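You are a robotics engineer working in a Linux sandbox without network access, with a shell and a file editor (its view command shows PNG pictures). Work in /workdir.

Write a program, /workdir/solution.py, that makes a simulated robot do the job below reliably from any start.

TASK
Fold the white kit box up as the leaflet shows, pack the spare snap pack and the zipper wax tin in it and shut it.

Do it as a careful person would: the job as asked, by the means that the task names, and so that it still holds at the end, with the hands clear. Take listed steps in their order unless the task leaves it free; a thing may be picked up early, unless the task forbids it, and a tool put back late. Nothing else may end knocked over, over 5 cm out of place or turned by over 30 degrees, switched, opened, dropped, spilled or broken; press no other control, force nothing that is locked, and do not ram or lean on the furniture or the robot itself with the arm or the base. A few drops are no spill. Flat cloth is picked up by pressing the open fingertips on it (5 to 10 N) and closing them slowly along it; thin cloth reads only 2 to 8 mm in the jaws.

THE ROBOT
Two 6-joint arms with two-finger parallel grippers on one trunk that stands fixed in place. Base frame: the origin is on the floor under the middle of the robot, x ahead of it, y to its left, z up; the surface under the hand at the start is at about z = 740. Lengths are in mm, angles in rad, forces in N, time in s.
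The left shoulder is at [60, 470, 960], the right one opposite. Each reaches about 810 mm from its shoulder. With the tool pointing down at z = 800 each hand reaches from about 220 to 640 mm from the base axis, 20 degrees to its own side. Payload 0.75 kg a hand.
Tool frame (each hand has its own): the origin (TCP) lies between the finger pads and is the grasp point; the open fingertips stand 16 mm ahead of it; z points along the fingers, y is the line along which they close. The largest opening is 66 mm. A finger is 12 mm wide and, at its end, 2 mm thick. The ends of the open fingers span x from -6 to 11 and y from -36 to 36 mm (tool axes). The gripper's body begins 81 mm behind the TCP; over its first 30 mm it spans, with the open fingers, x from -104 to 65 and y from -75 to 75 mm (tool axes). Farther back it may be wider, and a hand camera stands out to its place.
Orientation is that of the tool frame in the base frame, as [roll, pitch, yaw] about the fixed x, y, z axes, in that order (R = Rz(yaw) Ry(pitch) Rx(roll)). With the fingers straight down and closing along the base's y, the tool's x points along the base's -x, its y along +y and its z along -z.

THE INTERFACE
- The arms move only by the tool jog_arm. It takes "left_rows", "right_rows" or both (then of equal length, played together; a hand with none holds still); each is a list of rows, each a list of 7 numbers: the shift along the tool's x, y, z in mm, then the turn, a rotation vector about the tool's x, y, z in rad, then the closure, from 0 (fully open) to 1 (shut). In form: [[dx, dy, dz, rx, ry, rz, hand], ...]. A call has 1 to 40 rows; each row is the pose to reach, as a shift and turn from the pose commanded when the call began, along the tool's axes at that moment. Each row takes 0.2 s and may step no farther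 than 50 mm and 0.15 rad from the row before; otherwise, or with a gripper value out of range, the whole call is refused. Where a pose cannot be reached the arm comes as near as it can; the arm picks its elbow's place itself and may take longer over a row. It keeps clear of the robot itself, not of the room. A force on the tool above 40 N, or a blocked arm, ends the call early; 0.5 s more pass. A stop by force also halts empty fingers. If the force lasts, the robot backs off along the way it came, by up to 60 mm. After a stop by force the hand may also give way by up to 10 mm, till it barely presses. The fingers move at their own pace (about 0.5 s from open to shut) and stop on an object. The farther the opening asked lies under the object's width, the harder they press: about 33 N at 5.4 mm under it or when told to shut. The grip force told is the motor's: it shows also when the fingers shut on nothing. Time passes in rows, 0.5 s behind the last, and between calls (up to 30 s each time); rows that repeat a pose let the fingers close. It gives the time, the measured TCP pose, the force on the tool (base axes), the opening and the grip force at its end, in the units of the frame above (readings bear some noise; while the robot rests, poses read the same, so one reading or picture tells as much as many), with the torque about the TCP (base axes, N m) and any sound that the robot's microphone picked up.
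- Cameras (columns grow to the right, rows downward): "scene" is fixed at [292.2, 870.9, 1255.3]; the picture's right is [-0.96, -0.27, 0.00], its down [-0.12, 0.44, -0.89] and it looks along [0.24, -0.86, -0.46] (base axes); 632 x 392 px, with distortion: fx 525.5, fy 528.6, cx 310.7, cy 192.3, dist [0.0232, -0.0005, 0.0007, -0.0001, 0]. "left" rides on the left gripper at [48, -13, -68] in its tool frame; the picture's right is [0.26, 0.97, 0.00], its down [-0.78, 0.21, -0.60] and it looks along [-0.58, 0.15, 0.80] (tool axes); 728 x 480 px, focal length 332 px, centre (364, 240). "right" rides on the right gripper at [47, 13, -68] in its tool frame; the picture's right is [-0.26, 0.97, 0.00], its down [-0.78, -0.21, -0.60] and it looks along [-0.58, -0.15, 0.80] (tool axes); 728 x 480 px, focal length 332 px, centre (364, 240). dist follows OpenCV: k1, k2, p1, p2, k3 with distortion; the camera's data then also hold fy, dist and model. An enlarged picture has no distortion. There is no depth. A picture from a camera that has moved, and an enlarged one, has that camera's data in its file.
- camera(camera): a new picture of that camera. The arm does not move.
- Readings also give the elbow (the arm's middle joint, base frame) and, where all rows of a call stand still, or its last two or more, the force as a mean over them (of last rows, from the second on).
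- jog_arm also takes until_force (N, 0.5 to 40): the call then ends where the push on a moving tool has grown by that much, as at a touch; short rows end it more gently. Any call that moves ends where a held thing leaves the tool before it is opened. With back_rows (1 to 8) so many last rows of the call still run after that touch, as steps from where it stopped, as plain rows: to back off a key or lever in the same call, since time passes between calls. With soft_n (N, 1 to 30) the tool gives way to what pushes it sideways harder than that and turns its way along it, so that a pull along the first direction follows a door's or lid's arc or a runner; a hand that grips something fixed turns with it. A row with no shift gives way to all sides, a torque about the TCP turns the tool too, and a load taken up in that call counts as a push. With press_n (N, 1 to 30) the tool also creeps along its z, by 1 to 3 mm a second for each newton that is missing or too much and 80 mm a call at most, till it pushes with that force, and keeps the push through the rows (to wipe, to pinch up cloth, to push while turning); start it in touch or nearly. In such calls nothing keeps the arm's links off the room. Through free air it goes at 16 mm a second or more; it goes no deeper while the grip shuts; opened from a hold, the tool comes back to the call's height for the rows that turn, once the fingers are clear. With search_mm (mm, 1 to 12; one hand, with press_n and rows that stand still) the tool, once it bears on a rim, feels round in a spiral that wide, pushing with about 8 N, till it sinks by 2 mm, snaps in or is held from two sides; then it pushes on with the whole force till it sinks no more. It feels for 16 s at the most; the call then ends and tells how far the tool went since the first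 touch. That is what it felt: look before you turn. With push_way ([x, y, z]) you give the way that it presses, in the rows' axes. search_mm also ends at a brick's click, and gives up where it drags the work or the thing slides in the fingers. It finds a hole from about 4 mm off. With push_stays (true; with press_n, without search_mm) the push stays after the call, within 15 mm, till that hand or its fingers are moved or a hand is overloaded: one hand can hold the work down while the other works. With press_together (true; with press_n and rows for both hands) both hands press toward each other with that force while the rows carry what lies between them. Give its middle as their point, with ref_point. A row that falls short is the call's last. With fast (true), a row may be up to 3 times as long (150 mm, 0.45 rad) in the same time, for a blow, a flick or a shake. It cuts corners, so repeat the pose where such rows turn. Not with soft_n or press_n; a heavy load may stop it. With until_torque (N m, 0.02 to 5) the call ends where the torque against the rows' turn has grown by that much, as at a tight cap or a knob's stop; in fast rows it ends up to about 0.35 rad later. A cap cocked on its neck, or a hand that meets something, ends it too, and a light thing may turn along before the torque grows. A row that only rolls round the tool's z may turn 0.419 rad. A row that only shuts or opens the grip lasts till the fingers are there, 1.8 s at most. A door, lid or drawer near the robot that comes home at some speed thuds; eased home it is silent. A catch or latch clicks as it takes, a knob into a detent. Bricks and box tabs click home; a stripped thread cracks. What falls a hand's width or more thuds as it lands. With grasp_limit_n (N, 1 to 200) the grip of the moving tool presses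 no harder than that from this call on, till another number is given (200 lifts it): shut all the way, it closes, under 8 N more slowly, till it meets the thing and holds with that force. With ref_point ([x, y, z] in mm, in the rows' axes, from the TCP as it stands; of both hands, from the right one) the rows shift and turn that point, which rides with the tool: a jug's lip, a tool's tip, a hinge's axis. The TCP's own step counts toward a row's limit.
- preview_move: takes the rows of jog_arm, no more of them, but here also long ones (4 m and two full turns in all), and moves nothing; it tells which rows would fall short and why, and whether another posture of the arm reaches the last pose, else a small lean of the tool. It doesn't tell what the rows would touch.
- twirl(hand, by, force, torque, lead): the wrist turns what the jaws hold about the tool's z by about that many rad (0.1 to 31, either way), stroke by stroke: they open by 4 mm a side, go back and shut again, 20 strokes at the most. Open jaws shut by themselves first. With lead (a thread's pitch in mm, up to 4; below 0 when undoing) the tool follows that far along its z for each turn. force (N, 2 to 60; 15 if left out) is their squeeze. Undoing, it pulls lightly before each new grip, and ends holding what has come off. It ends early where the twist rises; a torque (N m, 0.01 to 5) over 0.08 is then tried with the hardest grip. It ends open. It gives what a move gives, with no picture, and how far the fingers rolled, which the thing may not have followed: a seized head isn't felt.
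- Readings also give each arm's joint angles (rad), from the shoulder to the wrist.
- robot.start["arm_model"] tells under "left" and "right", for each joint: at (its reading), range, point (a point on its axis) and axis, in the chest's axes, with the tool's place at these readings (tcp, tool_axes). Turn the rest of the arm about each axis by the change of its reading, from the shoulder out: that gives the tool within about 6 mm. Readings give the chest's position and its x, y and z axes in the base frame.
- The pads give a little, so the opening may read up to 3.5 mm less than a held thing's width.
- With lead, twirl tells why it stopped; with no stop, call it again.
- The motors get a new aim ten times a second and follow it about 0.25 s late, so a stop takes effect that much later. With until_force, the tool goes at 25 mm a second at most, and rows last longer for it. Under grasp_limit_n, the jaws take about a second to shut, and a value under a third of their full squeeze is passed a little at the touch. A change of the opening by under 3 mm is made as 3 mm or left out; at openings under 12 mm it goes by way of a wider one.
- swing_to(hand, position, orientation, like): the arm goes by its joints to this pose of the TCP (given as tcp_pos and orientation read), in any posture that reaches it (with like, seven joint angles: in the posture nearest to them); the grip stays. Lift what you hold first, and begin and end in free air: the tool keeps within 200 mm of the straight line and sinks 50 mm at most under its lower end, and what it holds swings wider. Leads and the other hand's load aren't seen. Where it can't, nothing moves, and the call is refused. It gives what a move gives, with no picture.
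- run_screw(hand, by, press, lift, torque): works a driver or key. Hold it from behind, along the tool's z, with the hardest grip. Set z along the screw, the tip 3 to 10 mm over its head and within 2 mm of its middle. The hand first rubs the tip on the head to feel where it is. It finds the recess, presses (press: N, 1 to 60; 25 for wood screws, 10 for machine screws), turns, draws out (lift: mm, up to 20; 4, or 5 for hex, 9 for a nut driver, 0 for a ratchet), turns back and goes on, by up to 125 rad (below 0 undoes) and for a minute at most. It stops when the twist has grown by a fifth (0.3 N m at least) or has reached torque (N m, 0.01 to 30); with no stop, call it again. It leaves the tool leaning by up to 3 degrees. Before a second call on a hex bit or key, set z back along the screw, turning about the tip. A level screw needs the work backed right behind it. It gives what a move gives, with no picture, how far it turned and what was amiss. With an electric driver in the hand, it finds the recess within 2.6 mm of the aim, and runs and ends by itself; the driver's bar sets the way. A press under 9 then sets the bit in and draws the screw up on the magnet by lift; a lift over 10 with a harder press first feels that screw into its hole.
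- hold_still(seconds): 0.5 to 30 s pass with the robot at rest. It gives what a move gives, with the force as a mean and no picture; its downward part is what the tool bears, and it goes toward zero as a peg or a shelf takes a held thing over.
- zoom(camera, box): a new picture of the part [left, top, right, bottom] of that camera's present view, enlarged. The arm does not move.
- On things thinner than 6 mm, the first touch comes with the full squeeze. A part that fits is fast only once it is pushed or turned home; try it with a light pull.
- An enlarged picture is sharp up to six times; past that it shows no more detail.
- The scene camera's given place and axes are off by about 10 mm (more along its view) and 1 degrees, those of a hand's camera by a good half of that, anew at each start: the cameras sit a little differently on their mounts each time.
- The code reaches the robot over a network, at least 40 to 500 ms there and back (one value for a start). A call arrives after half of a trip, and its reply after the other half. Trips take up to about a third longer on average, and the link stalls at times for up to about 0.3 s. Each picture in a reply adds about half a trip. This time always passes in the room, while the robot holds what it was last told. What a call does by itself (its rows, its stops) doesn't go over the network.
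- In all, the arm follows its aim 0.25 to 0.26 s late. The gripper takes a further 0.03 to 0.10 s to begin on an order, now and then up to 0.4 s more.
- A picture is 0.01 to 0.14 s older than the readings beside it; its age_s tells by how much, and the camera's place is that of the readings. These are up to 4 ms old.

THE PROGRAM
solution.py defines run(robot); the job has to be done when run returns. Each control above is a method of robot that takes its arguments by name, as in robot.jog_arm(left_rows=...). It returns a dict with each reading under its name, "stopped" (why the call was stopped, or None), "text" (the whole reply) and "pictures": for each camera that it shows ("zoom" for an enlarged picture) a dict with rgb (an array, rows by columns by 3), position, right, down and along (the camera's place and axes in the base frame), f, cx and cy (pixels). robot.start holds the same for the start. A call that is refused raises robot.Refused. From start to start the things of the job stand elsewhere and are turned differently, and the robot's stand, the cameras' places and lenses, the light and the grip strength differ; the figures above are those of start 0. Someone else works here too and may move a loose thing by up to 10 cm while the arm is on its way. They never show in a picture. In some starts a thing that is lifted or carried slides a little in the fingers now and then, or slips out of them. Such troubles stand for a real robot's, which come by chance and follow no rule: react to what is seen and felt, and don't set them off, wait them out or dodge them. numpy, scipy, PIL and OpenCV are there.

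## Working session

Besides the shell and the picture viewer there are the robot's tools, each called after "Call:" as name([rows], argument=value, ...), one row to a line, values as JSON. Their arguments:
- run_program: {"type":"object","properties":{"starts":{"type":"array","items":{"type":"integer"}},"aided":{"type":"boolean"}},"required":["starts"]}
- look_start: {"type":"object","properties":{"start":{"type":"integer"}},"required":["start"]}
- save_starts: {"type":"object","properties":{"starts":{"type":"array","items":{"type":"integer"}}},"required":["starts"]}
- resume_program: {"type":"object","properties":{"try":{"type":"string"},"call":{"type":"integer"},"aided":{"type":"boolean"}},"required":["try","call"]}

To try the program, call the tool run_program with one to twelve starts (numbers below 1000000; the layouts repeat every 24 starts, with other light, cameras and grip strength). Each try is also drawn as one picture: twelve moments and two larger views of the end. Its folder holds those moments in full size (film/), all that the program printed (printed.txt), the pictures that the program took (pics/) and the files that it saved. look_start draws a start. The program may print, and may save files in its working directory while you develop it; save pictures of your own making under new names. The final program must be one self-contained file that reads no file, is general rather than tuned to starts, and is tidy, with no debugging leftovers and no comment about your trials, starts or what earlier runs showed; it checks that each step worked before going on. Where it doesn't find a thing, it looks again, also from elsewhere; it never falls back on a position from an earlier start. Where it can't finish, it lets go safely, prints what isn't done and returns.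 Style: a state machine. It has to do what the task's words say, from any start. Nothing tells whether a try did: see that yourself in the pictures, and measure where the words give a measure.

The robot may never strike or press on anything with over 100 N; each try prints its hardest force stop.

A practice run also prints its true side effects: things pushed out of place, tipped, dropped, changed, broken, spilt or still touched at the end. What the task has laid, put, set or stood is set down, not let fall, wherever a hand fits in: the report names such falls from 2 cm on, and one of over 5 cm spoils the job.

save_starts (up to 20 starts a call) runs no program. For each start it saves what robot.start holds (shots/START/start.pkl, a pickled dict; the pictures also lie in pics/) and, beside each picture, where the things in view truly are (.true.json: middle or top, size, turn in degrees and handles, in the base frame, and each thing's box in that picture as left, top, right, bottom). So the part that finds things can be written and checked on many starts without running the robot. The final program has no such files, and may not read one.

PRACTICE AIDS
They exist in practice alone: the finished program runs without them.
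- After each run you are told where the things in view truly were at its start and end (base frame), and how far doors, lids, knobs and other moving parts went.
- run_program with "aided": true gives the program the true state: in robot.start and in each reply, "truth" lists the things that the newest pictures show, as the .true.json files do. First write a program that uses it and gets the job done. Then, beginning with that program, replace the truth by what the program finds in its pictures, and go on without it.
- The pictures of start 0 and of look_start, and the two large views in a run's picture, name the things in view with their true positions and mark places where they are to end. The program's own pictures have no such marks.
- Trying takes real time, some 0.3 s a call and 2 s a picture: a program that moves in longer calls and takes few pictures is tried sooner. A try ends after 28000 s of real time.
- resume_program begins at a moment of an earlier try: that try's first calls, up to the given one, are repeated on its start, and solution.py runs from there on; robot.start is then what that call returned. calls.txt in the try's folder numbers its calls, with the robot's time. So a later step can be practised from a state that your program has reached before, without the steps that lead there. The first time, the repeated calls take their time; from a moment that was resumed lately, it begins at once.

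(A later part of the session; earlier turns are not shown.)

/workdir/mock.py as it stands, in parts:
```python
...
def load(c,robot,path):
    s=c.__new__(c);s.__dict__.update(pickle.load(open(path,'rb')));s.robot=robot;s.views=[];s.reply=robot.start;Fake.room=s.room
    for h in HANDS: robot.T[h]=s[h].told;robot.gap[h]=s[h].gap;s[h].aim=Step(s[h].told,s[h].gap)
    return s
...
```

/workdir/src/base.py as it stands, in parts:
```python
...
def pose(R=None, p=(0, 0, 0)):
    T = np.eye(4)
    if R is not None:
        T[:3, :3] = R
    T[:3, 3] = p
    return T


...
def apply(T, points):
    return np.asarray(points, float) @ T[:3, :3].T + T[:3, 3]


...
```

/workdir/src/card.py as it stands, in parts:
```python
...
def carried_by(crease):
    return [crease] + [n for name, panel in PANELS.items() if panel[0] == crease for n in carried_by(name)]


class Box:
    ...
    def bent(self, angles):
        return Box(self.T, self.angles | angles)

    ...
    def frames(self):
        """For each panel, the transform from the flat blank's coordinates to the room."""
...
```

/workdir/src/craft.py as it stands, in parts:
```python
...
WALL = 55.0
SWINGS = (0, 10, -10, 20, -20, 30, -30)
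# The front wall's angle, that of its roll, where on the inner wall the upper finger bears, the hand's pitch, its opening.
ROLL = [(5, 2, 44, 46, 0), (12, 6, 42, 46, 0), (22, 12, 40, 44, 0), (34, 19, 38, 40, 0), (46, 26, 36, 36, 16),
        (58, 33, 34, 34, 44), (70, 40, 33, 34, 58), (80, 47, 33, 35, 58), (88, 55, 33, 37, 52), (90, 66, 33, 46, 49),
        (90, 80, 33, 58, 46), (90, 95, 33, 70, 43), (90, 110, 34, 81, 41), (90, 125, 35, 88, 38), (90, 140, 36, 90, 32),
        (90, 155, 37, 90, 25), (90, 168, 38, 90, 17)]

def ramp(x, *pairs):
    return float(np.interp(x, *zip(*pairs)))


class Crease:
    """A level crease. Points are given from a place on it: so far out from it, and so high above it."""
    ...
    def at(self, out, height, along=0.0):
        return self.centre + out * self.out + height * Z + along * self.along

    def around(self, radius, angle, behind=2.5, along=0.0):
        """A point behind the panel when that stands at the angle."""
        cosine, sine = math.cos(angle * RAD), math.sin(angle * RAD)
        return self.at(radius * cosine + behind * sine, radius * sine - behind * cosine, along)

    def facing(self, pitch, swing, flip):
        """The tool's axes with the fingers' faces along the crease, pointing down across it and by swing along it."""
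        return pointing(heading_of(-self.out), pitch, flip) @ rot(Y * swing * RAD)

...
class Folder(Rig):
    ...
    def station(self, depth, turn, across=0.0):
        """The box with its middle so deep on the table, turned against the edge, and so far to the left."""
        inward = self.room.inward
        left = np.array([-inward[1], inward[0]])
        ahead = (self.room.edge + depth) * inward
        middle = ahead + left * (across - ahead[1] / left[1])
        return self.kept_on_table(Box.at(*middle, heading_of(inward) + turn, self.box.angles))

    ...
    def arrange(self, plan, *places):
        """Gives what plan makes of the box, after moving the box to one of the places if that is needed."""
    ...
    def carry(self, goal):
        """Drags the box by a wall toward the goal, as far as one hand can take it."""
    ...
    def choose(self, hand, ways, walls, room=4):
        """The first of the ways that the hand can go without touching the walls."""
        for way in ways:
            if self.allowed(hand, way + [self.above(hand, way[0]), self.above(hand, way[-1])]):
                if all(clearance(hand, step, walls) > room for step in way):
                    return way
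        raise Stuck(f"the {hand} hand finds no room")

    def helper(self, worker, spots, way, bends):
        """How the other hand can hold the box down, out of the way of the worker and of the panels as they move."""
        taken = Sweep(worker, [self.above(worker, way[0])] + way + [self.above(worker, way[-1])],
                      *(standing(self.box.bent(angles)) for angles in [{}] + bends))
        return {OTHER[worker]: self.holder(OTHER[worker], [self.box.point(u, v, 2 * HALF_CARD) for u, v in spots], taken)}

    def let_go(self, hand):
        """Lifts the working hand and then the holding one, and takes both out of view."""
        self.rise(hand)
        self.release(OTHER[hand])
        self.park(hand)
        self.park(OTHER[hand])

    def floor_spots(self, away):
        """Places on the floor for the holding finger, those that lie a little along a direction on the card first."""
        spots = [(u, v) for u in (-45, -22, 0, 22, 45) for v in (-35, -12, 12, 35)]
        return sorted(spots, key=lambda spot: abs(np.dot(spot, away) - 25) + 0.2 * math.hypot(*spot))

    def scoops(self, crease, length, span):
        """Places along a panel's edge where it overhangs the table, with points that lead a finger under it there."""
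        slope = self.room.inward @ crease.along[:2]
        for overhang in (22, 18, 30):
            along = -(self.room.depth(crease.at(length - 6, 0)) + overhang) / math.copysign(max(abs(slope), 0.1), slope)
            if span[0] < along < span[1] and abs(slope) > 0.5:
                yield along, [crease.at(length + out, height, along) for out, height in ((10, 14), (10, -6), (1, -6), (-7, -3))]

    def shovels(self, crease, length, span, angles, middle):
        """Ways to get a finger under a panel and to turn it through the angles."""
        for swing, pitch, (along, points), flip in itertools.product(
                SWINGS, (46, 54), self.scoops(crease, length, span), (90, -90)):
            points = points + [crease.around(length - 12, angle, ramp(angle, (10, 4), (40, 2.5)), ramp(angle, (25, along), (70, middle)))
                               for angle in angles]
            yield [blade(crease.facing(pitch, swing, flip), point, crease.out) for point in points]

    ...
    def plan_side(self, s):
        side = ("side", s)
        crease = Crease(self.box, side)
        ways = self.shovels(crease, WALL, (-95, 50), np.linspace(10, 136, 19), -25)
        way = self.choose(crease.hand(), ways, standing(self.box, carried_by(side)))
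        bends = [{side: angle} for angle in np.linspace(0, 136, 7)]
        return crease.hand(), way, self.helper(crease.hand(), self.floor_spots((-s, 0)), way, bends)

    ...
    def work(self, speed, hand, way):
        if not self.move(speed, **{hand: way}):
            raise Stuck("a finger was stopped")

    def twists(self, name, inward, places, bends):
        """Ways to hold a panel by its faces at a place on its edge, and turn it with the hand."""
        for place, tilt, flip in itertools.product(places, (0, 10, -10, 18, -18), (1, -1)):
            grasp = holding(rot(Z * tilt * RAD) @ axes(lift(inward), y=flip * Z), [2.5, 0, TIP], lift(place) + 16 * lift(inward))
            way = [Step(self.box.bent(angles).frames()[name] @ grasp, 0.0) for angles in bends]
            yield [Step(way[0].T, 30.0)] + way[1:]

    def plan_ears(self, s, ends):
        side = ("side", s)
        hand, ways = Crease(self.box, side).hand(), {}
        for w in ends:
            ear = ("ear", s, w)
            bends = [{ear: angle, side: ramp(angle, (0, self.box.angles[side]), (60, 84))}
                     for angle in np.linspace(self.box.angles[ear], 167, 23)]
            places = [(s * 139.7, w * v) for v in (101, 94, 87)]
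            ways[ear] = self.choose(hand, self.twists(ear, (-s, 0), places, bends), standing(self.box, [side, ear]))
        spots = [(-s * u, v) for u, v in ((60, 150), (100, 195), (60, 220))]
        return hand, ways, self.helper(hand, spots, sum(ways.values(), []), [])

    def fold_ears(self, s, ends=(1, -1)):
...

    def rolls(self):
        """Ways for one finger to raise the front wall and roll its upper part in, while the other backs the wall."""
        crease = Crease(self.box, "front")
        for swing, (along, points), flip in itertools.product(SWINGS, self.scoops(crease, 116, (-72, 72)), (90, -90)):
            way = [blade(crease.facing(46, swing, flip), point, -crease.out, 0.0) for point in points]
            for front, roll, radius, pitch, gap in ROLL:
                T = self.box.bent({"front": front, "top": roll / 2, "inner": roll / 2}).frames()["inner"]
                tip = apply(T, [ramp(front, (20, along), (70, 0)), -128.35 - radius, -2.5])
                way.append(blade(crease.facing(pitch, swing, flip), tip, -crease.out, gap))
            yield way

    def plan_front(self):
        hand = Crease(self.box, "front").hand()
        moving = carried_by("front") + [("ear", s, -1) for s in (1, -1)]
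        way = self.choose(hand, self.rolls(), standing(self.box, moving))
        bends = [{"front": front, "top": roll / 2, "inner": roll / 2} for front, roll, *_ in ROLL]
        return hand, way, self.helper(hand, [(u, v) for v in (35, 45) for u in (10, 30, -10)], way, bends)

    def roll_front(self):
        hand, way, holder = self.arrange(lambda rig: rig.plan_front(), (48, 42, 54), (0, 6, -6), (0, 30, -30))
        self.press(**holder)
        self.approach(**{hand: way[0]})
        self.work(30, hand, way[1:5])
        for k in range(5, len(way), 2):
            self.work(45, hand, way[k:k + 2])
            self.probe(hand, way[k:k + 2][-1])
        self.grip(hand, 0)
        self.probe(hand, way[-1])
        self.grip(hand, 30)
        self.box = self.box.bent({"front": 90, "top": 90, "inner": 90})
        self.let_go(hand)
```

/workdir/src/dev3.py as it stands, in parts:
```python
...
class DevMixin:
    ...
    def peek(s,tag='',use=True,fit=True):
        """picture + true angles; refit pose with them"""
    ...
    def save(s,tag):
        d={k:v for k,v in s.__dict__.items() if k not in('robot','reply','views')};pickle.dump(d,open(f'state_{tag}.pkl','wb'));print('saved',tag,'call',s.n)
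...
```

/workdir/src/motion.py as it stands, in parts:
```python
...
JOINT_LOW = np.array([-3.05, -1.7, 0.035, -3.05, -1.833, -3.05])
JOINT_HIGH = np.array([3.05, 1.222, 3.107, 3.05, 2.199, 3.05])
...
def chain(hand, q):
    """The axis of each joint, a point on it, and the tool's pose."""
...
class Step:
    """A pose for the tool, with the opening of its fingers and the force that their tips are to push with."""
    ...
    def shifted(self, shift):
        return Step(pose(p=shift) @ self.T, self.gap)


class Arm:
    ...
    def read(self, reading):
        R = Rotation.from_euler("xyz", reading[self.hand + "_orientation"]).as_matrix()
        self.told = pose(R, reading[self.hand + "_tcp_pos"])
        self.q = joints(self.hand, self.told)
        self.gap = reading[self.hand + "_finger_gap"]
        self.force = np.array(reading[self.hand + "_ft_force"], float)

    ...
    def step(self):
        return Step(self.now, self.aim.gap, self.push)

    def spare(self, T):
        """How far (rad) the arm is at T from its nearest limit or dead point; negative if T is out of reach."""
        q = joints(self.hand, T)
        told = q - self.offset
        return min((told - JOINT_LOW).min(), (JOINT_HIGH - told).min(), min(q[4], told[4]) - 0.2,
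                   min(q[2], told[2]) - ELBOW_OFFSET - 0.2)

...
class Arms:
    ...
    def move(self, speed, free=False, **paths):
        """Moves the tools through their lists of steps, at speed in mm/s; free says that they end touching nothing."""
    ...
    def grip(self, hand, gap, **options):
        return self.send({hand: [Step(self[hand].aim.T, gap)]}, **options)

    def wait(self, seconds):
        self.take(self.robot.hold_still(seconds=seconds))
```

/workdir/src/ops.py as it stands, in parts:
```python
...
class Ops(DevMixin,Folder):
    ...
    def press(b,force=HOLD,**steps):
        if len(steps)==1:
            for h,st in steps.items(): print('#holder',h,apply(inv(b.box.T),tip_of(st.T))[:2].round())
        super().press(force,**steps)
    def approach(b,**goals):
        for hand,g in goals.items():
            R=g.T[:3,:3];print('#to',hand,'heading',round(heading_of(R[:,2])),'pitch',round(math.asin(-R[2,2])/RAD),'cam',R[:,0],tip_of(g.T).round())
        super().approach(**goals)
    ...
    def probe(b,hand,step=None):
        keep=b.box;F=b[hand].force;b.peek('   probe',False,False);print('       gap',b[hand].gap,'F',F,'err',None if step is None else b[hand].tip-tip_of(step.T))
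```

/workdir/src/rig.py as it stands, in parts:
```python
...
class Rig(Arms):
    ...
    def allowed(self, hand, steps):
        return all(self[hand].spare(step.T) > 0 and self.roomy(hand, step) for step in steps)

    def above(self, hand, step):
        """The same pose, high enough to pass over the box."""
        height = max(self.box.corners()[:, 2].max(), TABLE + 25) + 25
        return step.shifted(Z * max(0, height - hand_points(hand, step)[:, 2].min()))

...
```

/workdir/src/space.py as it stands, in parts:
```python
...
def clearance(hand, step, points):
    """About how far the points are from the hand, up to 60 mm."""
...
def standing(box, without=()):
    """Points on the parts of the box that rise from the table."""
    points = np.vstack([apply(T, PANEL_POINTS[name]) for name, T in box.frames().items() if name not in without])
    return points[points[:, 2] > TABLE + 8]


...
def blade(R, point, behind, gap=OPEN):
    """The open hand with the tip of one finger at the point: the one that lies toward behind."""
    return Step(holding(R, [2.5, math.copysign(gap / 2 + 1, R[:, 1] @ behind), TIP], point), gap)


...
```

```bash
cd /workdir; python - <<'E'
s=open('src/craft.py').read()
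s=s.replace('''ROLL = [(5, 2, 44, 46, 0), (12, 6, 42, 46, 0), (22, 12, 40, 44, 0), (34, 19, 38, 40, 0), (46, 26, 36, 36, 16),
        (58, 33''','''ROLL = [(16, 0, 62, 40, 0), (22, 0, 42, 38, 0), (34, 12, 38, 36, 0), (46, 26, 36, 36, 16),
        (58, 33''')
s=s.replace('''            points = points + [crease.around(length - 12, angle, ramp(angle, (10, 4), (40, 2.5)), ramp(angle, (25, along), (70, middle)))
                               for angle in angles]''','''            points = points + [crease.around(ramp(angle, (30, length), (60, min(length, WALL))) - 12, angle,
                                             ramp(angle, (10, 4), (40, 2.5)), ramp(angle, (25, along), (70, middle))) for angle in angles]''')
a=s.index('    def rolls');
s=s[:a]+'''    def plan_front(self):
        crease = Crease(self.box, "front")
        ways = self.shovels(crease, 116, (-72, 72), np.linspace(5, 91, 14), 0)
        way = self.choose(crease.hand(), ways, standing(self.box, carried_by("front") + FRONT_EARS))
        bends = [{"front": angle} for angle in (30, 60, 90)]
        return crease.hand(), way, self.helper(crease.hand(), self.floor_spots((0, 1)), way, bends)

    def raise_front(self):
        hand, way, holder = self.arrange(lambda rig: rig.plan_front(), (48, 42, 54), (0, 6, -6), (0, 30, -30))
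        self.press(**holder)
        self.approach(**{hand: way[0]})
        self.work(30, hand, way[1:5])
        self.work(60, hand, way[5:12])
        self.probe(hand, way[11])
        self.work(60, hand, way[12:])
        self.probe(hand, way[-1])
        self.wait(4)
        self.work(80, hand, way[:-12:-1])
        self.move(80, True, **{hand: [self[hand].step.shifted(Crease(self.box, "front").out * 35)]})
        self.box = self.box.bent({"front": 45})
        self.let_go(hand)

    def rolls(self):
        """Ways for one finger to roll the front wall's upper part in, while the other backs the wall."""
        crease = Crease(self.box, "front")
        for swing, flip in itertools.product(SWINGS, (90, -90)):
            way = []
            for front, roll, radius, pitch, gap in ROLL:
                T = self.box.bent({"front": front, "top": roll / 2, "inner": roll / 2}).frames()["inner"]
                way.append(blade(crease.facing(pitch, swing, flip), apply(T, [0, -128.35 - radius, -2.5]), -crease.out, gap))
            yield way

    def plan_roll(self):
        hand = Crease(self.box, "front").hand()
        way = self.choose(hand, self.rolls(), standing(self.box, carried_by("front") + FRONT_EARS))
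        bends = [{"front": front, "top": roll / 2, "inner": roll / 2} for front, roll, *_ in ROLL]
        return hand, way, self.helper(hand, [(u, v) for v in (35, 45) for u in (10, 30, -10)], way, bends)

    def roll_front(self):
        hand, way, holder = self.arrange(lambda rig: rig.plan_roll(), (60, 80, 48), (0, 6, -6), (0, 30, -30))
        self.press(**holder)
        self.approach(**{hand: way[0]})
        for k in range(1, len(way), 2):
            self.work(45, hand, way[k:k + 2])
            self.probe(hand, way[k:k + 2][-1])
        self.grip(hand, 0)
        self.probe(hand, way[-1])
        self.grip(hand, 30)
        self.box = self.box.bent({"front": 90, "top": 90, "inner": 90})
        self.let_go(hand)
'''
s=s.replace('''SWINGS = ''','''FRONT_EARS = [("ear", s, -1) for s in (1, -1)]
SWINGS = ''')
open('src/craft.py','w').write(s)
E
cat > solution.py <<'E'
import sys; sys.path.insert(0,'/workdir/src')
from ops import *
def run(robot):
    b=Ops.load(robot,'/workdir/runs/041_start15/state_S.pkl')
    for s in (-1,1): b.fold_ears(s);b.peek()
    b.save('E')
    b.carry(b.station(48,0,0));b.peek();b.save('B')
    b.raise_front();b.peek();b.save('F')
    b.roll_front();b.peek();b.save('R')
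E
python mock.py 15 | tail -12
```

```text
#to right heading 82 pitch 75 cam [-1.   0.1 -0. ] [408. -70. 777.]
#to right heading 133 pitch 67 cam [ 1.  -0.1 -0.3] [204. -41. 778.]
#carry [309.7   0. ] 0
#to right heading -98 pitch 90 cam [-1.   0.1 -0. ] [285. -44. 767.]
#holder left [ 1. 32.]
#to left heading -60 pitch 85 cam [ 0.5 -0.9  0.1] [311.  32. 753.]
#to right heading 104 pitch 45 cam [-1.  -0.1  0.1] [ 242. -168.  779.]
WARN call 101 {'left limit': [-1.0, 0.5, 1.48, -0.09, 1.09, -3.06]} ['raise_front', 'let_go', 'park', 'travel', 'move']
#holder left [10. 43.]
#to left heading -89 pitch 50 cam [ 0.  -0.8  0.6] [320.  43. 755.]
#to right heading 90 pitch 40 cam [-1. -0. -0.] [ 312. -187.  772.]
15 ok 135 calls 263 s; cpu 5
```

Call:
resume_program(try="041_start15", call=101, aided=true)

```text
start 15: the program ran to its end; ended at 523 s after 157 calls; force stops 0; side effects: none; picture: runs/042_start15/film.png
truly, at the start (base frame, mm): white kit box middle [457.0, 19.0, 741.0], turned 12.0 degrees; spare snap pack middle [515.0, -270.0, 749.0], turned -14.0 degrees; white kit box inside top [457.0, 21.0, 743.0], turned 12.0 degrees; zipper wax tin middle [335.0, -247.0, 749.0], turned 66.0 degrees; white kit box left back ear middle [326.0, 86.0, 741.0], turned to 0.0 degrees (shut 90.0, open 0.0); white kit box left side middle [345.0, -4.0, 741.0], turned to 0.0 degrees (shut 90.0, open 0.0); white kit box left lid wing middle [318.0, 180.0, 741.0], turned to 0.0 degrees (shut 90.0, open 0.0); white kit box left front ear middle [365.0, -95.0, 741.0], turned to -0.0 degrees (shut 90.0, open 0.0); white kit box back wall middle [437.0, 112.0, 741.0], turned to -0.0 degrees (shut 90.0, open 0.0); white kit box lid middle [419.0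, 199.0, 741.0], turned to 0.0 degrees (shut 90.0, open 0.0); white kit box front wall middle [476.0, -73.0, 741.0], turned to -0.0 degrees (shut 90.0, open 0.0); white kit box wall top middle [483.0, -103.0, 741.0], turned to -0.0 degrees (shut 90.0, open 0.0); white kit box inner wall middle [489.0, -133.0, 741.0], turned to -0.0 degrees (shut 90.0, open 0.0); white kit box lid flap middle [401.0, 281.0, 741.0], turned to 0.0 degrees (shut 90.0, open 0.0); white kit box right back ear middle [549.0, 134.0, 741.0], turned to 0.0 degrees (shut 90.0, open 0.0); white kit box right side middle [569.0, 43.0, 741.0], turned to 0.0 degrees (shut 90.0, open 0.0)
truly, at the end (base frame, mm): white kit box middle [321.0, 58.0, 742.0], turned -3.0 degrees; spare snap pack middle [515.0, -270.0, 749.0], turned -14.0 degrees; white kit box inside top [322.0, 59.0, 743.0], turned -3.0 degrees; zipper wax tin middle [335.0, -247.0, 749.0], turned 66.0 degrees; white kit box left back ear middle [261.0, 124.0, 774.0], turned to 90.1 degrees (shut 90.0, open 0.0); white kit box right back ear middle [389.0, 119.0, 776.0], turned to 87.7 degrees (shut 90.0, open 0.0); white kit box lid middle [329.0, 241.0, 742.0], turned to -0.0 degrees (shut 90.0, open 0.0); white kit box back wall middle [326.0, 152.0, 742.0], turned to -0.0 degrees (shut 90.0, open 0.0); white kit box inner wall middle [315.0, -97.0, 755.0], turned to 1.0 degrees (shut 90.0, open 0.0); white kit box left lid wing middle [227.0, 248.0, 742.0], turned to 0.3 degrees (shut 90.0, open 0.0); white kit box lid flap middle [333.0, 325.0, 742.0], turned to 0.1 degrees (shut 90.0, open 0.0); white kit box right lid wing middle [432.0, 239.0, 742.0], turned to 0.2 degrees (shut 90.0, open 0.0); white kit box wall top middle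 [316.0, -67.0, 750.0], turned to 0.9 degrees (shut 90.0, open 0.0); white kit box left side middle [229.0, 62.0, 769.0], turned to 78.4 degrees (shut 90.0, open 0.0); white kit box right side middle [415.0, 54.0, 768.0], turned to 75.2 degrees (shut 90.0, open 0.0); white kit box right front ear middle [384.0, -11.0, 776.0], turned to 84.4 degrees (shut 90.0, open 0.0)
truly, parts that move: white kit box left back ear turns from 90 (shut) to 0 (open) degrees: 0 at the start, -0.2 to 162.4 on the way, 90.1 at the end; white kit box left side turns from 90 (shut) to 0 (open) degrees: 0 at the start, 0 to 134.2 on the way, 78.4 at the end; white kit box left lid wing turns from 90 (shut) to 0 (open) degrees: 0 at the start, 0 to 0.3 on the way, 0.3 at the end; white kit box left front ear turns from 90 (shut) to 0 (open) degrees: -0 at the start, -0.2 to 162.3 on the way, 92.5 at the end; white kit box back wall turns from 90 (shut) to 0 (open) degrees: -0 at the start, -11.1 to 6.4 on the way, -0 at the end; white kit box lid turns from 90 (shut) to 0 (open) degrees: 0 at the start, 0 to 7.9 on the way, -0 at the end; white kit box front wall turns from 90 (shut) to 0 (open) degrees: -0 at the start, -0.5 to 23.4 on the way, 8.4 at the end; white kit box wall top turns from 90 (shut) to 0 (open) degrees: -0 at the start, -0.1 to 7.2 on the way, 0.9 at the end

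#holder left [ 2. 32.]
#to left heading -60 pitch 85 cam [ 0.5 -0.9  0.1] [314.  34. 753.]
  ! 198 ['left hand out of reach, approached as far as the arm can: row 1 (row 1: joint 6 at its end (1 is at the shoulder); short by 5.0 mm and 0.035 rad)']
  ! 200 ['left hand out of reach, approached as far as the arm can: row 1 (row 1: joint 6 at its end (1 is at the shoulder); short by 5.0 mm and 0.017 rad)']
#to right heading 104 pitch 45 cam [-1.  -0.1  0.1] [ 242. -166.  779.]
   probe #207 t=440 front=13 top=7 inner=6 back=6 s-=78 e--=92 e-+=90 s+=75 e+-=85 e++=88  tilt 7
       gap 66.1 F [-4.3 -5.8  2.1] err [ 0.5 -1.7 -1.4]
   probe #209 t=442 front=23 top=6 inner=5 back=6 s-=78 e--=92 e-+=90 s+=75 e+-=84 e++=88  tilt 6
       gap 66.1 F [-4.2 -7.8  1.9] err [ 1.3 -2.8 -2.5]
  searched 0.20618556701030927 0.8356940509915014
 #221 t=468 front=8 inner=1 s-=78 e--=92 e-+=90 s+=75 e+-=84 e++=88 moved [ 7.6 50.5 -2.4] fit 0.84 tilt 0
saved F call 221
#holder left [-11.  43.]
#to left heading -116 pitch 50 cam [-0.3 -0.7  0.6] [311.  95. 755.]
#to right heading 87 pitch 40 cam [-1.  0. -0.] [ 313. -135.  772.]
   probe #234 t=494 front=8 inner=1 s-=78 e--=92 e-+=90 s+=75 e+-=84 e++=88  tilt 0
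       gap 0.0 F [ 0.  -0.5 -6. ] err [-0.4  0.3 -0.4]
   probe #236 t=496 front=8 inner=1 s-=78 e--=92 e-+=90 s+=75 e+-=84 e++=88  tilt 0
       gap 44.1 F [-3.  -4.   3.4] err [-0.6 -0.3  0.6]
   probe #238 t=498 front=8 inner=1 s-=78 e--=92 e-+=90 s+=75 e+-=84 e++=88  tilt 0
       gap 58.0 F [-3.3 -3.4  4.4] err [-1.6  0.6  0.4]
   probe #240 t=500 front=8 inner=1 s-=78 e--=92 e-+=90 s+=75 e+-=84 e++=88  tilt 0
       gap 48.7 F [ 0.5  0.1 -4.9] err [-0.7  0.4  3.1]
   probe #242 t=502 front=8 inner=1 s-=78 e--=92 e-+=90 s+=75 e+-=84 e++=88  tilt 0
       gap 42.6 F [-3.5 -7.1  0.5] err [-2.1  0.2 -0.1]
   probe #244 t=504 front=8 inner=1 s-=78 e--=92 e-+=90 s+=75 e+-=84 e++=88  tilt 0
       gap 39.7 F [-3.8 -8.3  1.8] err [-2.  -0.4 -0.7]
   probe #246 t=505 front=8 inner=1 s-=78 e--=92 e-+=90 s+=75 e+-=84 e++=88  tilt 0
       gap 24.6 F [-1.3 -0.8  1.1] err [-2.5 -1.4 -2.1]
   probe #248 t=506 front=8 inner=1 s-=78 e--=92 e-+=90 s+=75 e+-=84 e++=88  tilt 0
       gap 16.8 F [1.  1.4 2.6] err [-3.1 -1.9 -4.3]
   probe #250 t=508 front=8 inner=1 s-=78 e--=92 e-+=90 s+=75 e+-=84 e++=88  tilt 0
       gap 0.0 F [0.6 0.6 2.5] err [-3.1 -2.2 -4.6]
 #258 t=523 front=8 inner=1 s-=78 e--=92 e-+=90 s+=75 e+-=84 e++=88 moved [ 2.6  5.5 -0.3] fit 0.84 tilt 0
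saved R call 258
```

```bash
cd /workdir; grep -n "saved\|moved" runs/042_start15/printed.txt | head
python - <<'E'
s=open('src/motion.py').read()
s=s.replace('''return min((told - JOINT_LOW).min(), (JOINT_HIGH - told).min(), min(q[4], told[4]) - 0.2,''','''return min((told - JOINT_LOW).min() - 0.08, (JOINT_HIGH - told).min() - 0.08, min(q[4], told[4]) - 0.2,''')
open('src/motion.py','w').write(s)
E
cat > solution.py <<'E'
import sys; sys.path.insert(0,'/workdir/src')
from ops import *
def run(robot):
    b=Ops.load(robot,'/workdir/runs/042_start15/state_B.pkl')
    b.raise_front();b.peek();b.save('F')
    b.roll_front();b.peek();b.save('R')
E
python mock.py 15 | tail -12; cat src/dev.py | grep -n "def extra" -A8
```

```text
3:look #112 t=234 s-=78 s+=75 moved [ 1.2 -0.7  0.3] fit 0.79 tilt 0
8: #148 t=312 back=-1 lid=1 s-=79 e--=92 e-+=90 s+=75 moved [ 0.9  0.2 -2.1] fit 0.74 tilt 0
13: #185 t=397 s-=79 e--=92 e-+=90 s+=76 e+-=85 e++=88 moved [-4.4  1.1  1.5] fit 0.76 tilt 0
14:saved E call 185
17: #194 t=415 s-=78 e--=92 e-+=90 s+=76 e+-=85 e++=88 moved [ 2.6  1.2 -0.4] fit 0.80 tilt 0
18:saved B call 194
29: #221 t=468 front=8 inner=1 s-=78 e--=92 e-+=90 s+=75 e+-=84 e++=88 moved [ 7.6 50.5 -2.4] fit 0.84 tilt 0
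30:saved F call 221
52: #258 t=523 front=8 inner=1 s-=78 e--=92 e-+=90 s+=75 e+-=84 e++=88 moved [ 2.6  5.5 -0.3] fit 0.84 tilt 0
53:saved R call 258
#holder left [ 45. -15.]
#to left heading -88 pitch 58 cam [ 0.  -0.8  0.5] [357. -14. 754.]
#to right heading 104 pitch 45 cam [-1.  -0.1  0.1] [ 242. -166.  779.]
#holder left [10. 43.]
#to left heading -88 pitch 50 cam [ 0.  -0.8  0.6] [323.  44. 755.]
#to right heading 90 pitch 40 cam [-1.  0. -0.] [ 313. -186.  772.]
15 ok 55 calls 89 s; cpu 5
85:def extra(r):
86-    return [l for l in r['text'].split('\n') if not l.startswith(('time_s','left_','right_','chest','stops so far','left joints','right joints'))]
```

Call:
resume_program(try="042_start15", call=194, aided=true)

```text
start 15: the program ran to its end; ended at 530 s after 61 calls; force stops 0; side effects: none; picture: runs/043_start15/film.png
truly, at the start (base frame, mm): white kit box middle [457.0, 19.0, 741.0], turned 12.0 degrees; spare snap pack middle [515.0, -270.0, 749.0], turned -14.0 degrees; white kit box inside top [457.0, 21.0, 743.0], turned 12.0 degrees; zipper wax tin middle [335.0, -247.0, 749.0], turned 66.0 degrees; white kit box left back ear middle [326.0, 86.0, 741.0], turned to 0.0 degrees (shut 90.0, open 0.0); white kit box left side middle [345.0, -4.0, 741.0], turned to 0.0 degrees (shut 90.0, open 0.0); white kit box left lid wing middle [318.0, 180.0, 741.0], turned to 0.0 degrees (shut 90.0, open 0.0); white kit box left front ear middle [365.0, -95.0, 741.0], turned to -0.0 degrees (shut 90.0, open 0.0); white kit box back wall middle [437.0, 112.0, 741.0], turned to -0.0 degrees (shut 90.0, open 0.0); white kit box lid middle [419.0, 199.0, 741.0], turned to 0.0 degrees (shut 90.0, open 0.0); white kit box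 front wall middle [476.0, -73.0, 741.0], turned to -0.0 degrees (shut 90.0, open 0.0); white kit box wall top middle [483.0, -103.0, 741.0], turned to -0.0 degrees (shut 90.0, open 0.0); white kit box inner wall middle [489.0, -133.0, 741.0], turned to -0.0 degrees (shut 90.0, open 0.0); white kit box lid flap middle [401.0, 281.0, 741.0], turned to 0.0 degrees (shut 90.0, open 0.0); white kit box right back ear middle [549.0, 134.0, 741.0], turned to 0.0 degrees (shut 90.0, open 0.0); white kit box right side middle [569.0, 43.0, 741.0], turned to 0.0 degrees (shut 90.0, open 0.0)
truly, at the end (base frame, mm): white kit box middle [311.0, 11.0, 741.0], turned -2.0 degrees; spare snap pack middle [515.0, -270.0, 749.0], turned -14.0 degrees; white kit box inside top [311.0, 13.0, 743.0], turned -2.0 degrees; zipper wax tin middle [335.0, -247.0, 749.0], turned 66.0 degrees; white kit box wall top middle [309.0, -81.0, 791.0], turned to 83.1 degrees (shut 90.0, open 0.0); white kit box inner wall middle [309.0, -57.0, 809.0], turned to 1.3 degrees (shut 90.0, open 0.0); white kit box lid middle [317.0, 194.0, 742.0], turned to -0.1 degrees (shut 90.0, open 0.0); white kit box lid flap middle [319.0, 278.0, 742.0], turned to 0.1 degrees (shut 90.0, open 0.0); white kit box right back ear middle [384.0, 73.0, 779.0], turned to 87.7 degrees (shut 90.0, open 0.0); white kit box right lid wing middle [419.0, 194.0, 742.0], turned to 0.2 degrees (shut 90.0, open 0.0); white kit box left back ear middle [243.0, 76.0, 778.0], turned to 90.1 degrees (shut 90.0, open 0.0); white kit box front wall middle [309.0, -70.0, 765.0], turned to 58.9 degrees (shut 90.0, open 0.0); white kit box left lid wing middle [214.0, 200.0, 742.0], turned to 0.3 degrees (shut 90.0, open 0.0); white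 kit box back wall middle [314.0, 105.0, 742.0], turned to 0.0 degrees (shut 90.0, open 0.0); white kit box right front ear middle [381.0, -51.0, 779.0], turned to 96.4 degrees (shut 90.0, open 0.0); white kit box left front ear middle [239.0, -46.0, 778.0], turned to 98.1 degrees (shut 90.0, open 0.0)
truly, parts that move: white kit box left back ear turns from 90 (shut) to 0 (open) degrees: 0 at the start, -0.2 to 162.4 on the way, 90.1 at the end; white kit box left side turns from 90 (shut) to 0 (open) degrees: 0 at the start, 0 to 83.9 on the way, 67.6 at the end; white kit box left lid wing turns from 90 (shut) to 0 (open) degrees: 0 at the start, 0 to 0.3 on the way, 0.3 at the end; white kit box left front ear turns from 90 (shut) to 0 (open) degrees: -0 at the start, -0.2 to 167.8 on the way, 98.1 at the end; white kit box back wall turns from 90 (shut) to 0 (open) degrees: -0 at the start, -11.1 to 0.5 on the way, 0 at the end; white kit box lid turns from 90 (shut) to 0 (open) degrees: 0 at the start, -0.1 to 7.9 on the way, -0.1 at the end; white kit box front wall turns from 90 (shut) to 0 (open) degrees: -0 at the start, -0.5 to 104.4 on the way, 58.9 at the end; white kit box wall top turns from 90 (shut) to 0 (open) degrees: -0 at the start, -0.1 to 149.4 on the way, 83.1 at the end
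#holder left [ 45. -15.]
#to left heading -88 pitch 58 cam [ 0.  -0.8  0.5] [357. -14. 754.]
#to right heading 104 pitch 45 cam [-1.  -0.1  0.1] [ 242. -166.  779.]
   probe #206 t=440 front=46 top=3 inner=2 s-=78 e--=92 e-+=90 s+=75 e+-=85 e++=88  tilt 0
       gap 66.1 F [-4.8 -8.3  1.9] err [-0.5 -1.9 -0.5]
   probe #208 t=442 front=82 top=1 inner=1 s-=78 e--=92 e-+=90 s+=75 e+-=87 e++=88  tilt 0
       gap 66.1 F [-5.8 -7.7  2.7] err [-1.2 -2.3 -1.5]
 #218 t=466 front=45 top=1 inner=1 s-=78 e--=92 e-+=90 s+=75 e+-=85 e++=88 moved [ 1.2  5.7 -1.8] fit 0.82 tilt 0
saved F call 218
#holder left [10. 43.]
#to left heading -88 pitch 50 cam [ 0.  -0.8  0.6] [325.  49. 755.]
#to right heading 88 pitch 40 cam [-1.  0. -0.] [ 309. -180.  772.]
   probe #231 t=493 front=44 top=1 inner=1 s-=78 e--=92 e-+=90 s+=75 e+-=85 e++=88  tilt 0
       gap 0.0 F [-0.1 -1.4 -4.7] err [ 0.1 -0.3 -0.5]
   probe #233 t=495 front=68 top=2 inner=1 s-=78 e--=92 e-+=90 s+=75 e+-=85 e++=88  tilt 0
       gap 43.8 F [-2.3 -4.7  4.3] err [ 0.  -1.5  1.2]
   probe #235 t=497 front=92 top=6 inner=4 s-=78 e--=97 e-+=90 s+=75 e+-=96 e++=88  tilt 0
       gap 57.4 F [-3.8 -5.3  2.9] err [-0.1 -1.6  0.1]
   probe #237 t=499 front=103 top=14 inner=11 s-=70 e--=139 e-+=90 s+=72 e+-=146 e++=88  tilt 0
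       gap 49.3 F [-0.4 -4.4 -3.4] err [ 1.2 -1.4  3.4]
   probe #239 t=501 front=104 top=41 inner=12 s-=67 e--=140 e-+=90 s+=67 e+-=140 e++=88  tilt 0
       gap 43.8 F [-3.8 -5.   6.4] err [1.6 4.4 7.4]
   probe #241 t=503 front=104 top=66 inner=11 s-=67 e--=154 e-+=90 s+=67 e+-=154 e++=88  tilt 0
       gap 39.1 F [-2.2 -1.9 10.5] err [ 1.4  9.1 14. ]
   probe #243 t=505 front=88 top=137 inner=8 s-=68 e--=168 e-+=90 s+=66 e+-=167 e++=88  tilt 0
       gap 24.9 F [ 0.5 -0.2  6.7] err [-0.3  1.5  2.8]
   probe #245 t=506 front=87 top=145 inner=5 s-=68 e--=167 e-+=90 s+=66 e+-=167 e++=88  tilt 0
       gap 20.0 F [-0.7  0.3 13.1] err [-0.1  3.   6.1]
   probe #247 t=507 front=86 top=149 inner=1 s-=68 e--=167 e-+=90 s+=66 e+-=166 e++=88  tilt 0
       gap 19.1 F [ 0.4  2.4 16.4] err [0.2 2.  6. ]
 #255 t=530 front=59 top=83 inner=1 s-=68 e--=98 e-+=90 s+=66 e+-=96 e++=88 moved [-1.6  3.4  0. ] fit 0.74 tilt 0
saved R call 255
```

```bash
cd /workdir
python - <<'E'
s=open('src/craft.py').read()
a=s.index('# The front wall');b=s.index('def ramp')
s=s[:a]+'''# The angles of the front wall and its two upper creases, where the upper finger bears, the hand's pitch and opening.
ROLL = [(28, 0, 25, 22, 38, 0), (45, 5, 55, 6, 38, 0), (60, 5, 58, 6, 36, 12), (75, 6, 60, 7, 35, 28), (86, 7, 62, 9, 36, 34),
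        (89, 7, 66, 22, 44, 35), (90, 8, 82, 32, 58, 42), (90, 10, 96, 33, 70, 39), (90, 24, 98, 34, 84, 35),
        (90, 40, 98, 35, 90, 31), (90, 58, 96, 36, 90, 25), (90, 76, 92, 37, 90, 17)]


'''+s[b:]
a=s.index('    def plan_front');b=s.index('    def plan_roll')
s=s[:a]+'''    def chain(self, front, top, inner):
        return self.box.bent({"front": front, "top": top, "inner": inner}).frames()["inner"]

    def liftings(self):
        """Ways to scoop up the inner wall's edge and pinch it, to stand the front wall up, and to crease the roll."""
        crease = Crease(self.box, "front")
        for swing, (along, points), flip in itertools.product(SWINGS, self.scoops(crease, 116, (-72, 72)), (90, -90)):
            R = crease.facing(46, swing, flip)
            points = points + [crease.around(ramp(angle, (25, 104), (46, 92)), angle, ramp(angle, (10, 4), (40, 2.5)),
                                             ramp(angle, (15, along), (46, along / 3))) for angle in np.linspace(5, 46, 7)]
            scoop = [blade(R, point, crease.out) for point in points] + [blade(R, points[-1], crease.out, gap) for gap in (48, 30, 14)]
            scoop.append(Step(blade(R, points[-1], crease.out, 3).T, 0.0))
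            grasp = inv(self.chain(46, 0, 0)) @ scoop[-1].T
            up = [Step(self.chain(front, 0, 0) @ grasp, 0.0) for front in np.linspace(46, 87, 7)]
            bend = [Step(self.chain(87 - 72 * t, 8 * t, 100 * t) @ grasp, 0.0).shifted(2.5 * t * crease.out) for t in np.linspace(0, 1, 10)]
            back = [Step(self.chain(15 + 30 * t, 8 - 6 * t, 100 - 45 * t) @ grasp, 0.0) for t in np.linspace(0, 1, 5)]
            yield scoop, up, bend, back, [Step(back[-1].T, 24.0), Step(back[-1].T @ pose(p=-36 * Z), 24.0)]

    def plan_front(self):
        hand = Crease(self.box, "front").hand()
        parts = self.choose(hand, self.liftings(), standing(self.box, carried_by("front") + FRONT_EARS))
        return hand, parts, self.helper(hand, self.floor_spots((0, 0.6)), sum(parts, []), [{"front": 88}])

    def raise_front(self):
        hand, (scoop, up, bend, back, away), holder = self.arrange(lambda rig: rig.plan_front(), (48, 42, 54), (0, 6, -6), (-20, -50, 10))
        self.press(**holder)
        self.approach(**{hand: scoop[0]})
        self.work(30, hand, scoop[1:5])
        self.work(60, hand, scoop[5:])
        self.grip(hand, 0)
        self.probe(hand, scoop[-1])
        self.work(70, hand, up)
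        self.probe(hand, up[-1])
        self.wait(2)
        self.work(70, hand, bend[:5])
        self.probe(hand, bend[4])
        self.work(70, hand, bend[5:])
        self.probe(hand, bend[-1])
        self.wait(4)
        self.work(70, hand, back)
        self.grip(hand, 24)
        self.work(70, hand, away)
        self.box = self.box.bent({"front": 45, "inner": 55})
        self.let_go(hand)

    def rolls(self):
        """Ways for one finger to roll the front wall's upper part in, while the other backs the wall."""
        crease = Crease(self.box, "front")
        for swing, flip in itertools.product(SWINGS, (90, -90)):
            yield [[blade(crease.facing(pitch, swing, flip), apply(self.chain(*angles), [0, -128.35 - radius, -2.5]), -crease.out, gap)
                    for *angles, radius, pitch, gap in ROLL]]

'''+s[b:]
s=s.replace('''        way = self.choose(hand, self.rolls(), standing(self.box, carried_by("front") + FRONT_EARS))
        bends = [{"front": front, "top": roll / 2, "inner": roll / 2} for front, roll, *_ in ROLL]''','''        way, = self.choose(hand, self.rolls(), standing(self.box, carried_by("front") + FRONT_EARS))
        bends = [dict(zip(("front", "top", "inner"), row)) for row in ROLL]''')
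s=s.replace('''        """The first of the ways that the hand can go without touching the walls."""
        for way in ways:
            if self.allowed(hand, way + [self.above(hand, way[0]), self.above(hand, way[-1])]):
                if all(clearance(hand, step, walls) > room for step in way):
                    return way''','''        """The first of the ways, each given in parts, that the hand can go without touching the walls."""
        for parts in ways:
            way = sum(parts, [])
            if self.allowed(hand, way + [self.above(hand, way[0]), self.above(hand, way[-1])]):
                if all(clearance(hand, step, walls) > room for step in way):
                    return parts''')
s=s.replace('''            yield [blade(crease.facing(pitch, swing, flip), point, crease.out) for point in points]''','''            yield [[blade(crease.facing(pitch, swing, flip), point, crease.out) for point in points]]''')
s=s.replace('''        way = self.choose(crease.hand(), ways, standing(self.box, carried_by(side)))''','''        way, = self.choose(crease.hand(), ways, standing(self.box, carried_by(side)))''')
s=s.replace('''            yield [Step(way[0].T, 30.0)] + way[1:]''','''            yield [[Step(way[0].T, 30.0)] + way[1:]]''')
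s=s.replace('''            ways[ear] = self.choose(''','''            ways[ear], = self.choose(''')
s=s.replace('''        for k in range(1, len(way), 2):
            self.work(45, hand, way[k:k + 2])
            self.probe(hand, way[k:k + 2][-1])''','''        self.work(45, hand, way[1:4])
        for k in range(4, len(way)):
            self.work(45, hand, way[k:k + 1])
            self.probe(hand, way[k])''')
open('src/craft.py','w').write(s)
E
python mock.py 15 | tail -12; python - <<'E'
import sys; sys.path.insert(0,'/workdir/src')
from ops import *
box=Box.at(0,0,0);c=Crease(box,'front')
for front,top,inner,radius,pitch,gap in ROLL:
    T=box.bent({"front":front,"top":top,"inner":inner}).frames()['inner'];I=apply(T,[0,-128.35-radius,-2.5])-c.centre
    O=I-(gap+2)*np.array([0,math.sin(pitch*RAD),math.cos(pitch*RAD)]);print(front,top+inner,I[1:],O[1:],round(np.linalg.norm(O)),round(math.atan2(O[2],-O[1])/RAD))
E
```

```text
#holder left [ 0. 33.]
#to left heading -90 pitch 50 cam [ 0.  -0.8  0.6] [313.  34. 755.]
#to right heading 104 pitch 45 cam [-1.  -0.1  0.1] [ 242. -166.  779.]
#holder left [10. 43.]
#to left heading -88 pitch 50 cam [ 0.  -0.8  0.6] [323.  44. 755.]
#to right heading 90 pitch 38 cam [-1.  0. -0.] [ 314. -136.  786.]
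15 ok 63 calls 99 s; cpu 5
28 25 [-69.7  45. ] [-70.9  43.5] 83 31
45 60 [-44.1  50.5] [-45.3  48.9] 67 47
60 63 [-29.2  60.1] [-37.4  48.8] 61 53
75 66 [-11.4  66.1] [-28.6  41.5] 50 55
86 69 [ 3.6 67.6] [-17.5  38.5] 42 66
89 73 [19.9 70.8] [-5.8 44.2] 45 83
90 90 [32.9 64.1] [-4.4 40.8] 41 84
90 106 [33.6 54.9] [-5.  40.9] 41 83
90 122 [32.9 45.2] [-3.9 41.4] 42 85
90 138 [29.6 35.8] [-3.4 35.8] 36 85
90 154 [23.7 27.3] [-3.3 27.3] 27 83
90 168 [16.6 20.9] [-2.4 20.9] 21 84
```

Call:
resume_program(try="042_start15", call=194, aided=true)

```text
start 15: the program crashed; ended at 517 s after 56 calls; force stops 1, the hardest at 44 N; side effects: wj kit box is still touched; wj kit box roll is still touched; wj kit box inner is still touched; picture: runs/044_start15/film.png
truly, at the start (base frame, mm): white kit box middle [457.0, 19.0, 741.0], turned 12.0 degrees; spare snap pack middle [515.0, -270.0, 749.0], turned -14.0 degrees; white kit box inside top [457.0, 21.0, 743.0], turned 12.0 degrees; zipper wax tin middle [335.0, -247.0, 749.0], turned 66.0 degrees; white kit box left back ear middle [326.0, 86.0, 741.0], turned to 0.0 degrees (shut 90.0, open 0.0); white kit box left side middle [345.0, -4.0, 741.0], turned to 0.0 degrees (shut 90.0, open 0.0); white kit box left lid wing middle [318.0, 180.0, 741.0], turned to 0.0 degrees (shut 90.0, open 0.0); white kit box left front ear middle [365.0, -95.0, 741.0], turned to -0.0 degrees (shut 90.0, open 0.0); white kit box back wall middle [437.0, 112.0, 741.0], turned to -0.0 degrees (shut 90.0, open 0.0); white kit box lid middle [419.0, 199.0, 741.0], turned to 0.0 degrees (shut 90.0, open 0.0); white kit box front wall middle [476.0, -73.0, 741.0], turned to -0.0 degrees (shut 90.0, open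 0.0); white kit box wall top middle [483.0, -103.0, 741.0], turned to -0.0 degrees (shut 90.0, open 0.0); white kit box inner wall middle [489.0, -133.0, 741.0], turned to -0.0 degrees (shut 90.0, open 0.0); white kit box lid flap middle [401.0, 281.0, 741.0], turned to 0.0 degrees (shut 90.0, open 0.0); white kit box right back ear middle [549.0, 134.0, 741.0], turned to 0.0 degrees (shut 90.0, open 0.0); white kit box right side middle [569.0, 43.0, 741.0], turned to 0.0 degrees (shut 90.0, open 0.0)
truly, at the end (base frame, mm): white kit box middle [310.0, 10.0, 741.0], turned 0.0 degrees; spare snap pack middle [515.0, -270.0, 749.0], turned -14.0 degrees; white kit box inside top [310.0, 12.0, 743.0], turned 0.0 degrees; zipper wax tin middle [335.0, -247.0, 749.0], turned 66.0 degrees; white kit box inner wall middle [310.0, -26.0, 802.0], turned to 83.3 degrees (shut 90.0, open 0.0); white kit box wall top middle [310.0, -54.0, 800.0], turned to 7.5 degrees (shut 90.0, open 0.0); white kit box back wall middle [310.0, 104.0, 742.0], turned to 0.0 degrees (shut 90.0, open 0.0); white kit box front wall middle [309.0, -55.0, 769.0], turned to 92.6 degrees (shut 90.0, open 0.0); white kit box right back ear middle [373.0, 74.0, 774.0], turned to 87.7 degrees (shut 90.0, open 0.0); white kit box right front ear middle [373.0, -47.0, 774.0], turned to 102.4 degrees (shut 90.0, open 0.0); white kit box left back ear middle [247.0, 73.0, 774.0], turned to 90.1 degrees (shut 90.0, open 0.0); white kit box left front ear middle [246.0, -46.0, 774.0], turned to 102.7 degrees (shut 90.0, open 0.0); white kit box right side middle [402.0, 9.0, 769.0], turned to 78.6 degrees (shut 90.0, open 0.0); white kit box left side middle [218.0, 10.0, 769.0], turned to 78.6 degrees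 (shut 90.0, open 0.0); white kit box lid middle [311.0, 193.0, 742.0], turned to -0.1 degrees (shut 90.0, open 0.0); white kit box right lid wing middle [413.0, 196.0, 742.0], turned to 0.2 degrees (shut 90.0, open 0.0)
truly, parts that move: white kit box left back ear turns from 90 (shut) to 0 (open) degrees: 0 at the start, 0 to 90.1 on the way, 90.1 at the end; white kit box left side turns from 90 (shut) to 0 (open) degrees: 0 at the start, 0 to 78.6 on the way, 78.6 at the end; white kit box left lid wing turns from 90 (shut) to 0 (open) degrees: 0 at the start, 0 to 0.3 on the way, 0.3 at the end; white kit box left front ear turns from 90 (shut) to 0 (open) degrees: -0 at the start, -0 to 104.9 on the way, 102.7 at the end; white kit box back wall turns from 90 (shut) to 0 (open) degrees: -0 at the start, -0.1 to -0 on the way, 0 at the end; white kit box lid turns from 90 (shut) to 0 (open) degrees: 0 at the start, -0.1 to 0.1 on the way, -0.1 at the end; white kit box front wall turns from 90 (shut) to 0 (open) degrees: -0 at the start, -0 to 93.1 on the way, 92.6 at the end; white kit box wall top turns from 90 (shut) to 0 (open) degrees: -0 at the start, -0.1 to 14.6 on the way, 7.5 at the end
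+=90 s+=75 e+-=85 e++=88  tilt 0
       gap 1.7 F [0.1 0.8 2.7] err [-2.  -2.7 -1.8]
   probe #209 t=448 front=83 top=3 inner=1 s-=78 e--=92 e-+=90 s+=75 e+-=88 e++=88  tilt 0
       gap 1.7 F [-5.7 -9.1  5.5] err [-1.9 -0.6  1.5]
   probe #212 t=452 front=54 top=15 inner=32 s-=78 e--=92 e-+=90 s+=75 e+-=85 e++=88  tilt 0
       gap 2.0 F [-4.4 -5.6  1.7] err [-2.   3.2  1.7]
   probe #214 t=454 front=14 top=10 inner=95 s-=78 e--=92 e-+=90 s+=75 e+-=85 e++=88  tilt 0
       gap 2.0 F [-2.6 -3.1  3.2] err [-2.2  3.9  1. ]
 #225 t=479 front=35 top=1 inner=55 s-=78 e--=92 e-+=90 s+=75 e+-=85 e++=88 moved [-1.5  4.6 -0.3] fit 0.80 tilt 0
saved F call 225
#holder left [10. 43.]
#to left heading -88 pitch 50 cam [ 0.  -0.8  0.6] [322.  48. 755.]
#to right heading 89 pitch 38 cam [-1.  0. -0.] [ 311. -131.  786.]
   probe #239 t=507 front=80 top=4 inner=67 s-=78 e--=92 e-+=90 s+=75 e+-=87 e++=88  tilt 0
       gap 34.8 F [-2.  -4.3  5.8] err [-0.2  1.2  1.6]
   probe #241 t=508 front=84 top=5 inner=71 s-=78 e--=92 e-+=90 s+=75 e+-=88 e++=88  tilt 0
       gap 34.5 F [-0.5 -1.3 -4.4] err [-0.5  0.2  1.4]
   probe #243 t=511 front=93 top=5 inner=73 s-=78 e--=102 e-+=90 s+=76 e+-=100 e++=88  tilt 0
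       gap 41.8 F [-3.6 -5.5  6.3] err [-0.   2.1  3.7]
   probe #245 t=512 front=93 top=8 inner=74 s-=78 e--=104 e-+=90 s+=76 e+-=102 e++=88  tilt 0
       gap 38.3 F [ -6.3 -11.3  13.5] err [ 0.1  3.6 10. ]
   probe #247 t=514 front=93 top=10 inner=77 s-=78 e--=105 e-+=90 s+=78 e+-=103 e++=88  tilt 0
       gap 34.5 F [ -7.8 -13.7  20.8] err [-0.1  5.  16.7]
   probe #249 t=515 front=93 top=10 inner=80 s-=78 e--=104 e-+=90 s+=78 e+-=103 e++=88  tilt 0
       gap 30.7 F [ -8.8 -15.5  23.9] err [-0.   8.1 24.3]
  ! 250 ['stopped in row 4 (right hand): the force on the tool passed its limit at 44 N (the readings are from after the stop); the commanded pose is now the measured one']
Traceback (most recent call last):
  File "solution.py", line 6, in run
    b.roll_front();b.peek();b.save('R')
    ~~~~~~~~~~~~^^
  File "/workdir/src/craft.py", line 286, in roll_front
    self.work(45, hand, way[k:k + 1])
    ~~~~~~~~~^^^^^^^^^^^^^^^^^^^^^^^^
  File "/workdir/src/craft.py", line 184, in work
    raise Stuck("a finger was stopped")
rig.Stuck: a finger was stopped
```

```bash
cd /workdir
cat > solution.py <<'E'
import sys; sys.path.insert(0,'/workdir/src')
from ops import *
def run(robot):
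    b=Ops.load(robot,'/workdir/runs/039_start15/state_A.pkl')
    for s,top in ((1,164),(-1,154)):
        side=('side',s);crease=Crease(b.box,side);hand=crease.hand()
        ways = b.shovels(crease, WALL, (-95, 50), np.linspace(10, top, 22), -10)
        way, = b.choose(hand, ways, standing(b.box, carried_by(side)))
        holder=b.helper(hand, b.floor_spots((-s, 0)), way, [{side: angle} for angle in np.linspace(0, top, 9)])
        b.press(**holder);b.approach(**{hand:way[0]});b.work(30,hand,way[1:5]);b.work(60,hand,way[5:-4]);b.probe(hand,way[-5])
        for k in range(-4,0):
            b.work(40,hand,[way[k]]);b.probe(hand,way[k])
        b.wait(5)
        b.move(80, True, **{hand: way[:-14:-1]})
        b.move(80, True, **{hand: [b[hand].step.shifted(crease.out * 25 + 10 * Z)]})
        b.box=b.box.bent({side:88});b.let_go(hand);b.peek()
    b.save('S')
E
python mock.py 15 | tail -12
```

```text
#holder left [-16. -12.]
#to left heading -90 pitch 50 cam [-0.   0.8 -0.6] [298.  56. 758.]
#to right heading 108 pitch 45 cam [-1.  -0.2  0.1] [242. -90. 779.]
#holder right [19. 35.]
#to right heading 90 pitch 66 cam [0.  0.9 0.4] [348.  24. 754.]
#to left heading -103 pitch 53 cam [-1.   0.   0.1] [243. 161. 775.]
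WARN call 41 {'hands': np.float64(4.6)} ['<module>', 'run', 'work', 'move']
15 ok 56 calls 89 s; cpu 3
```

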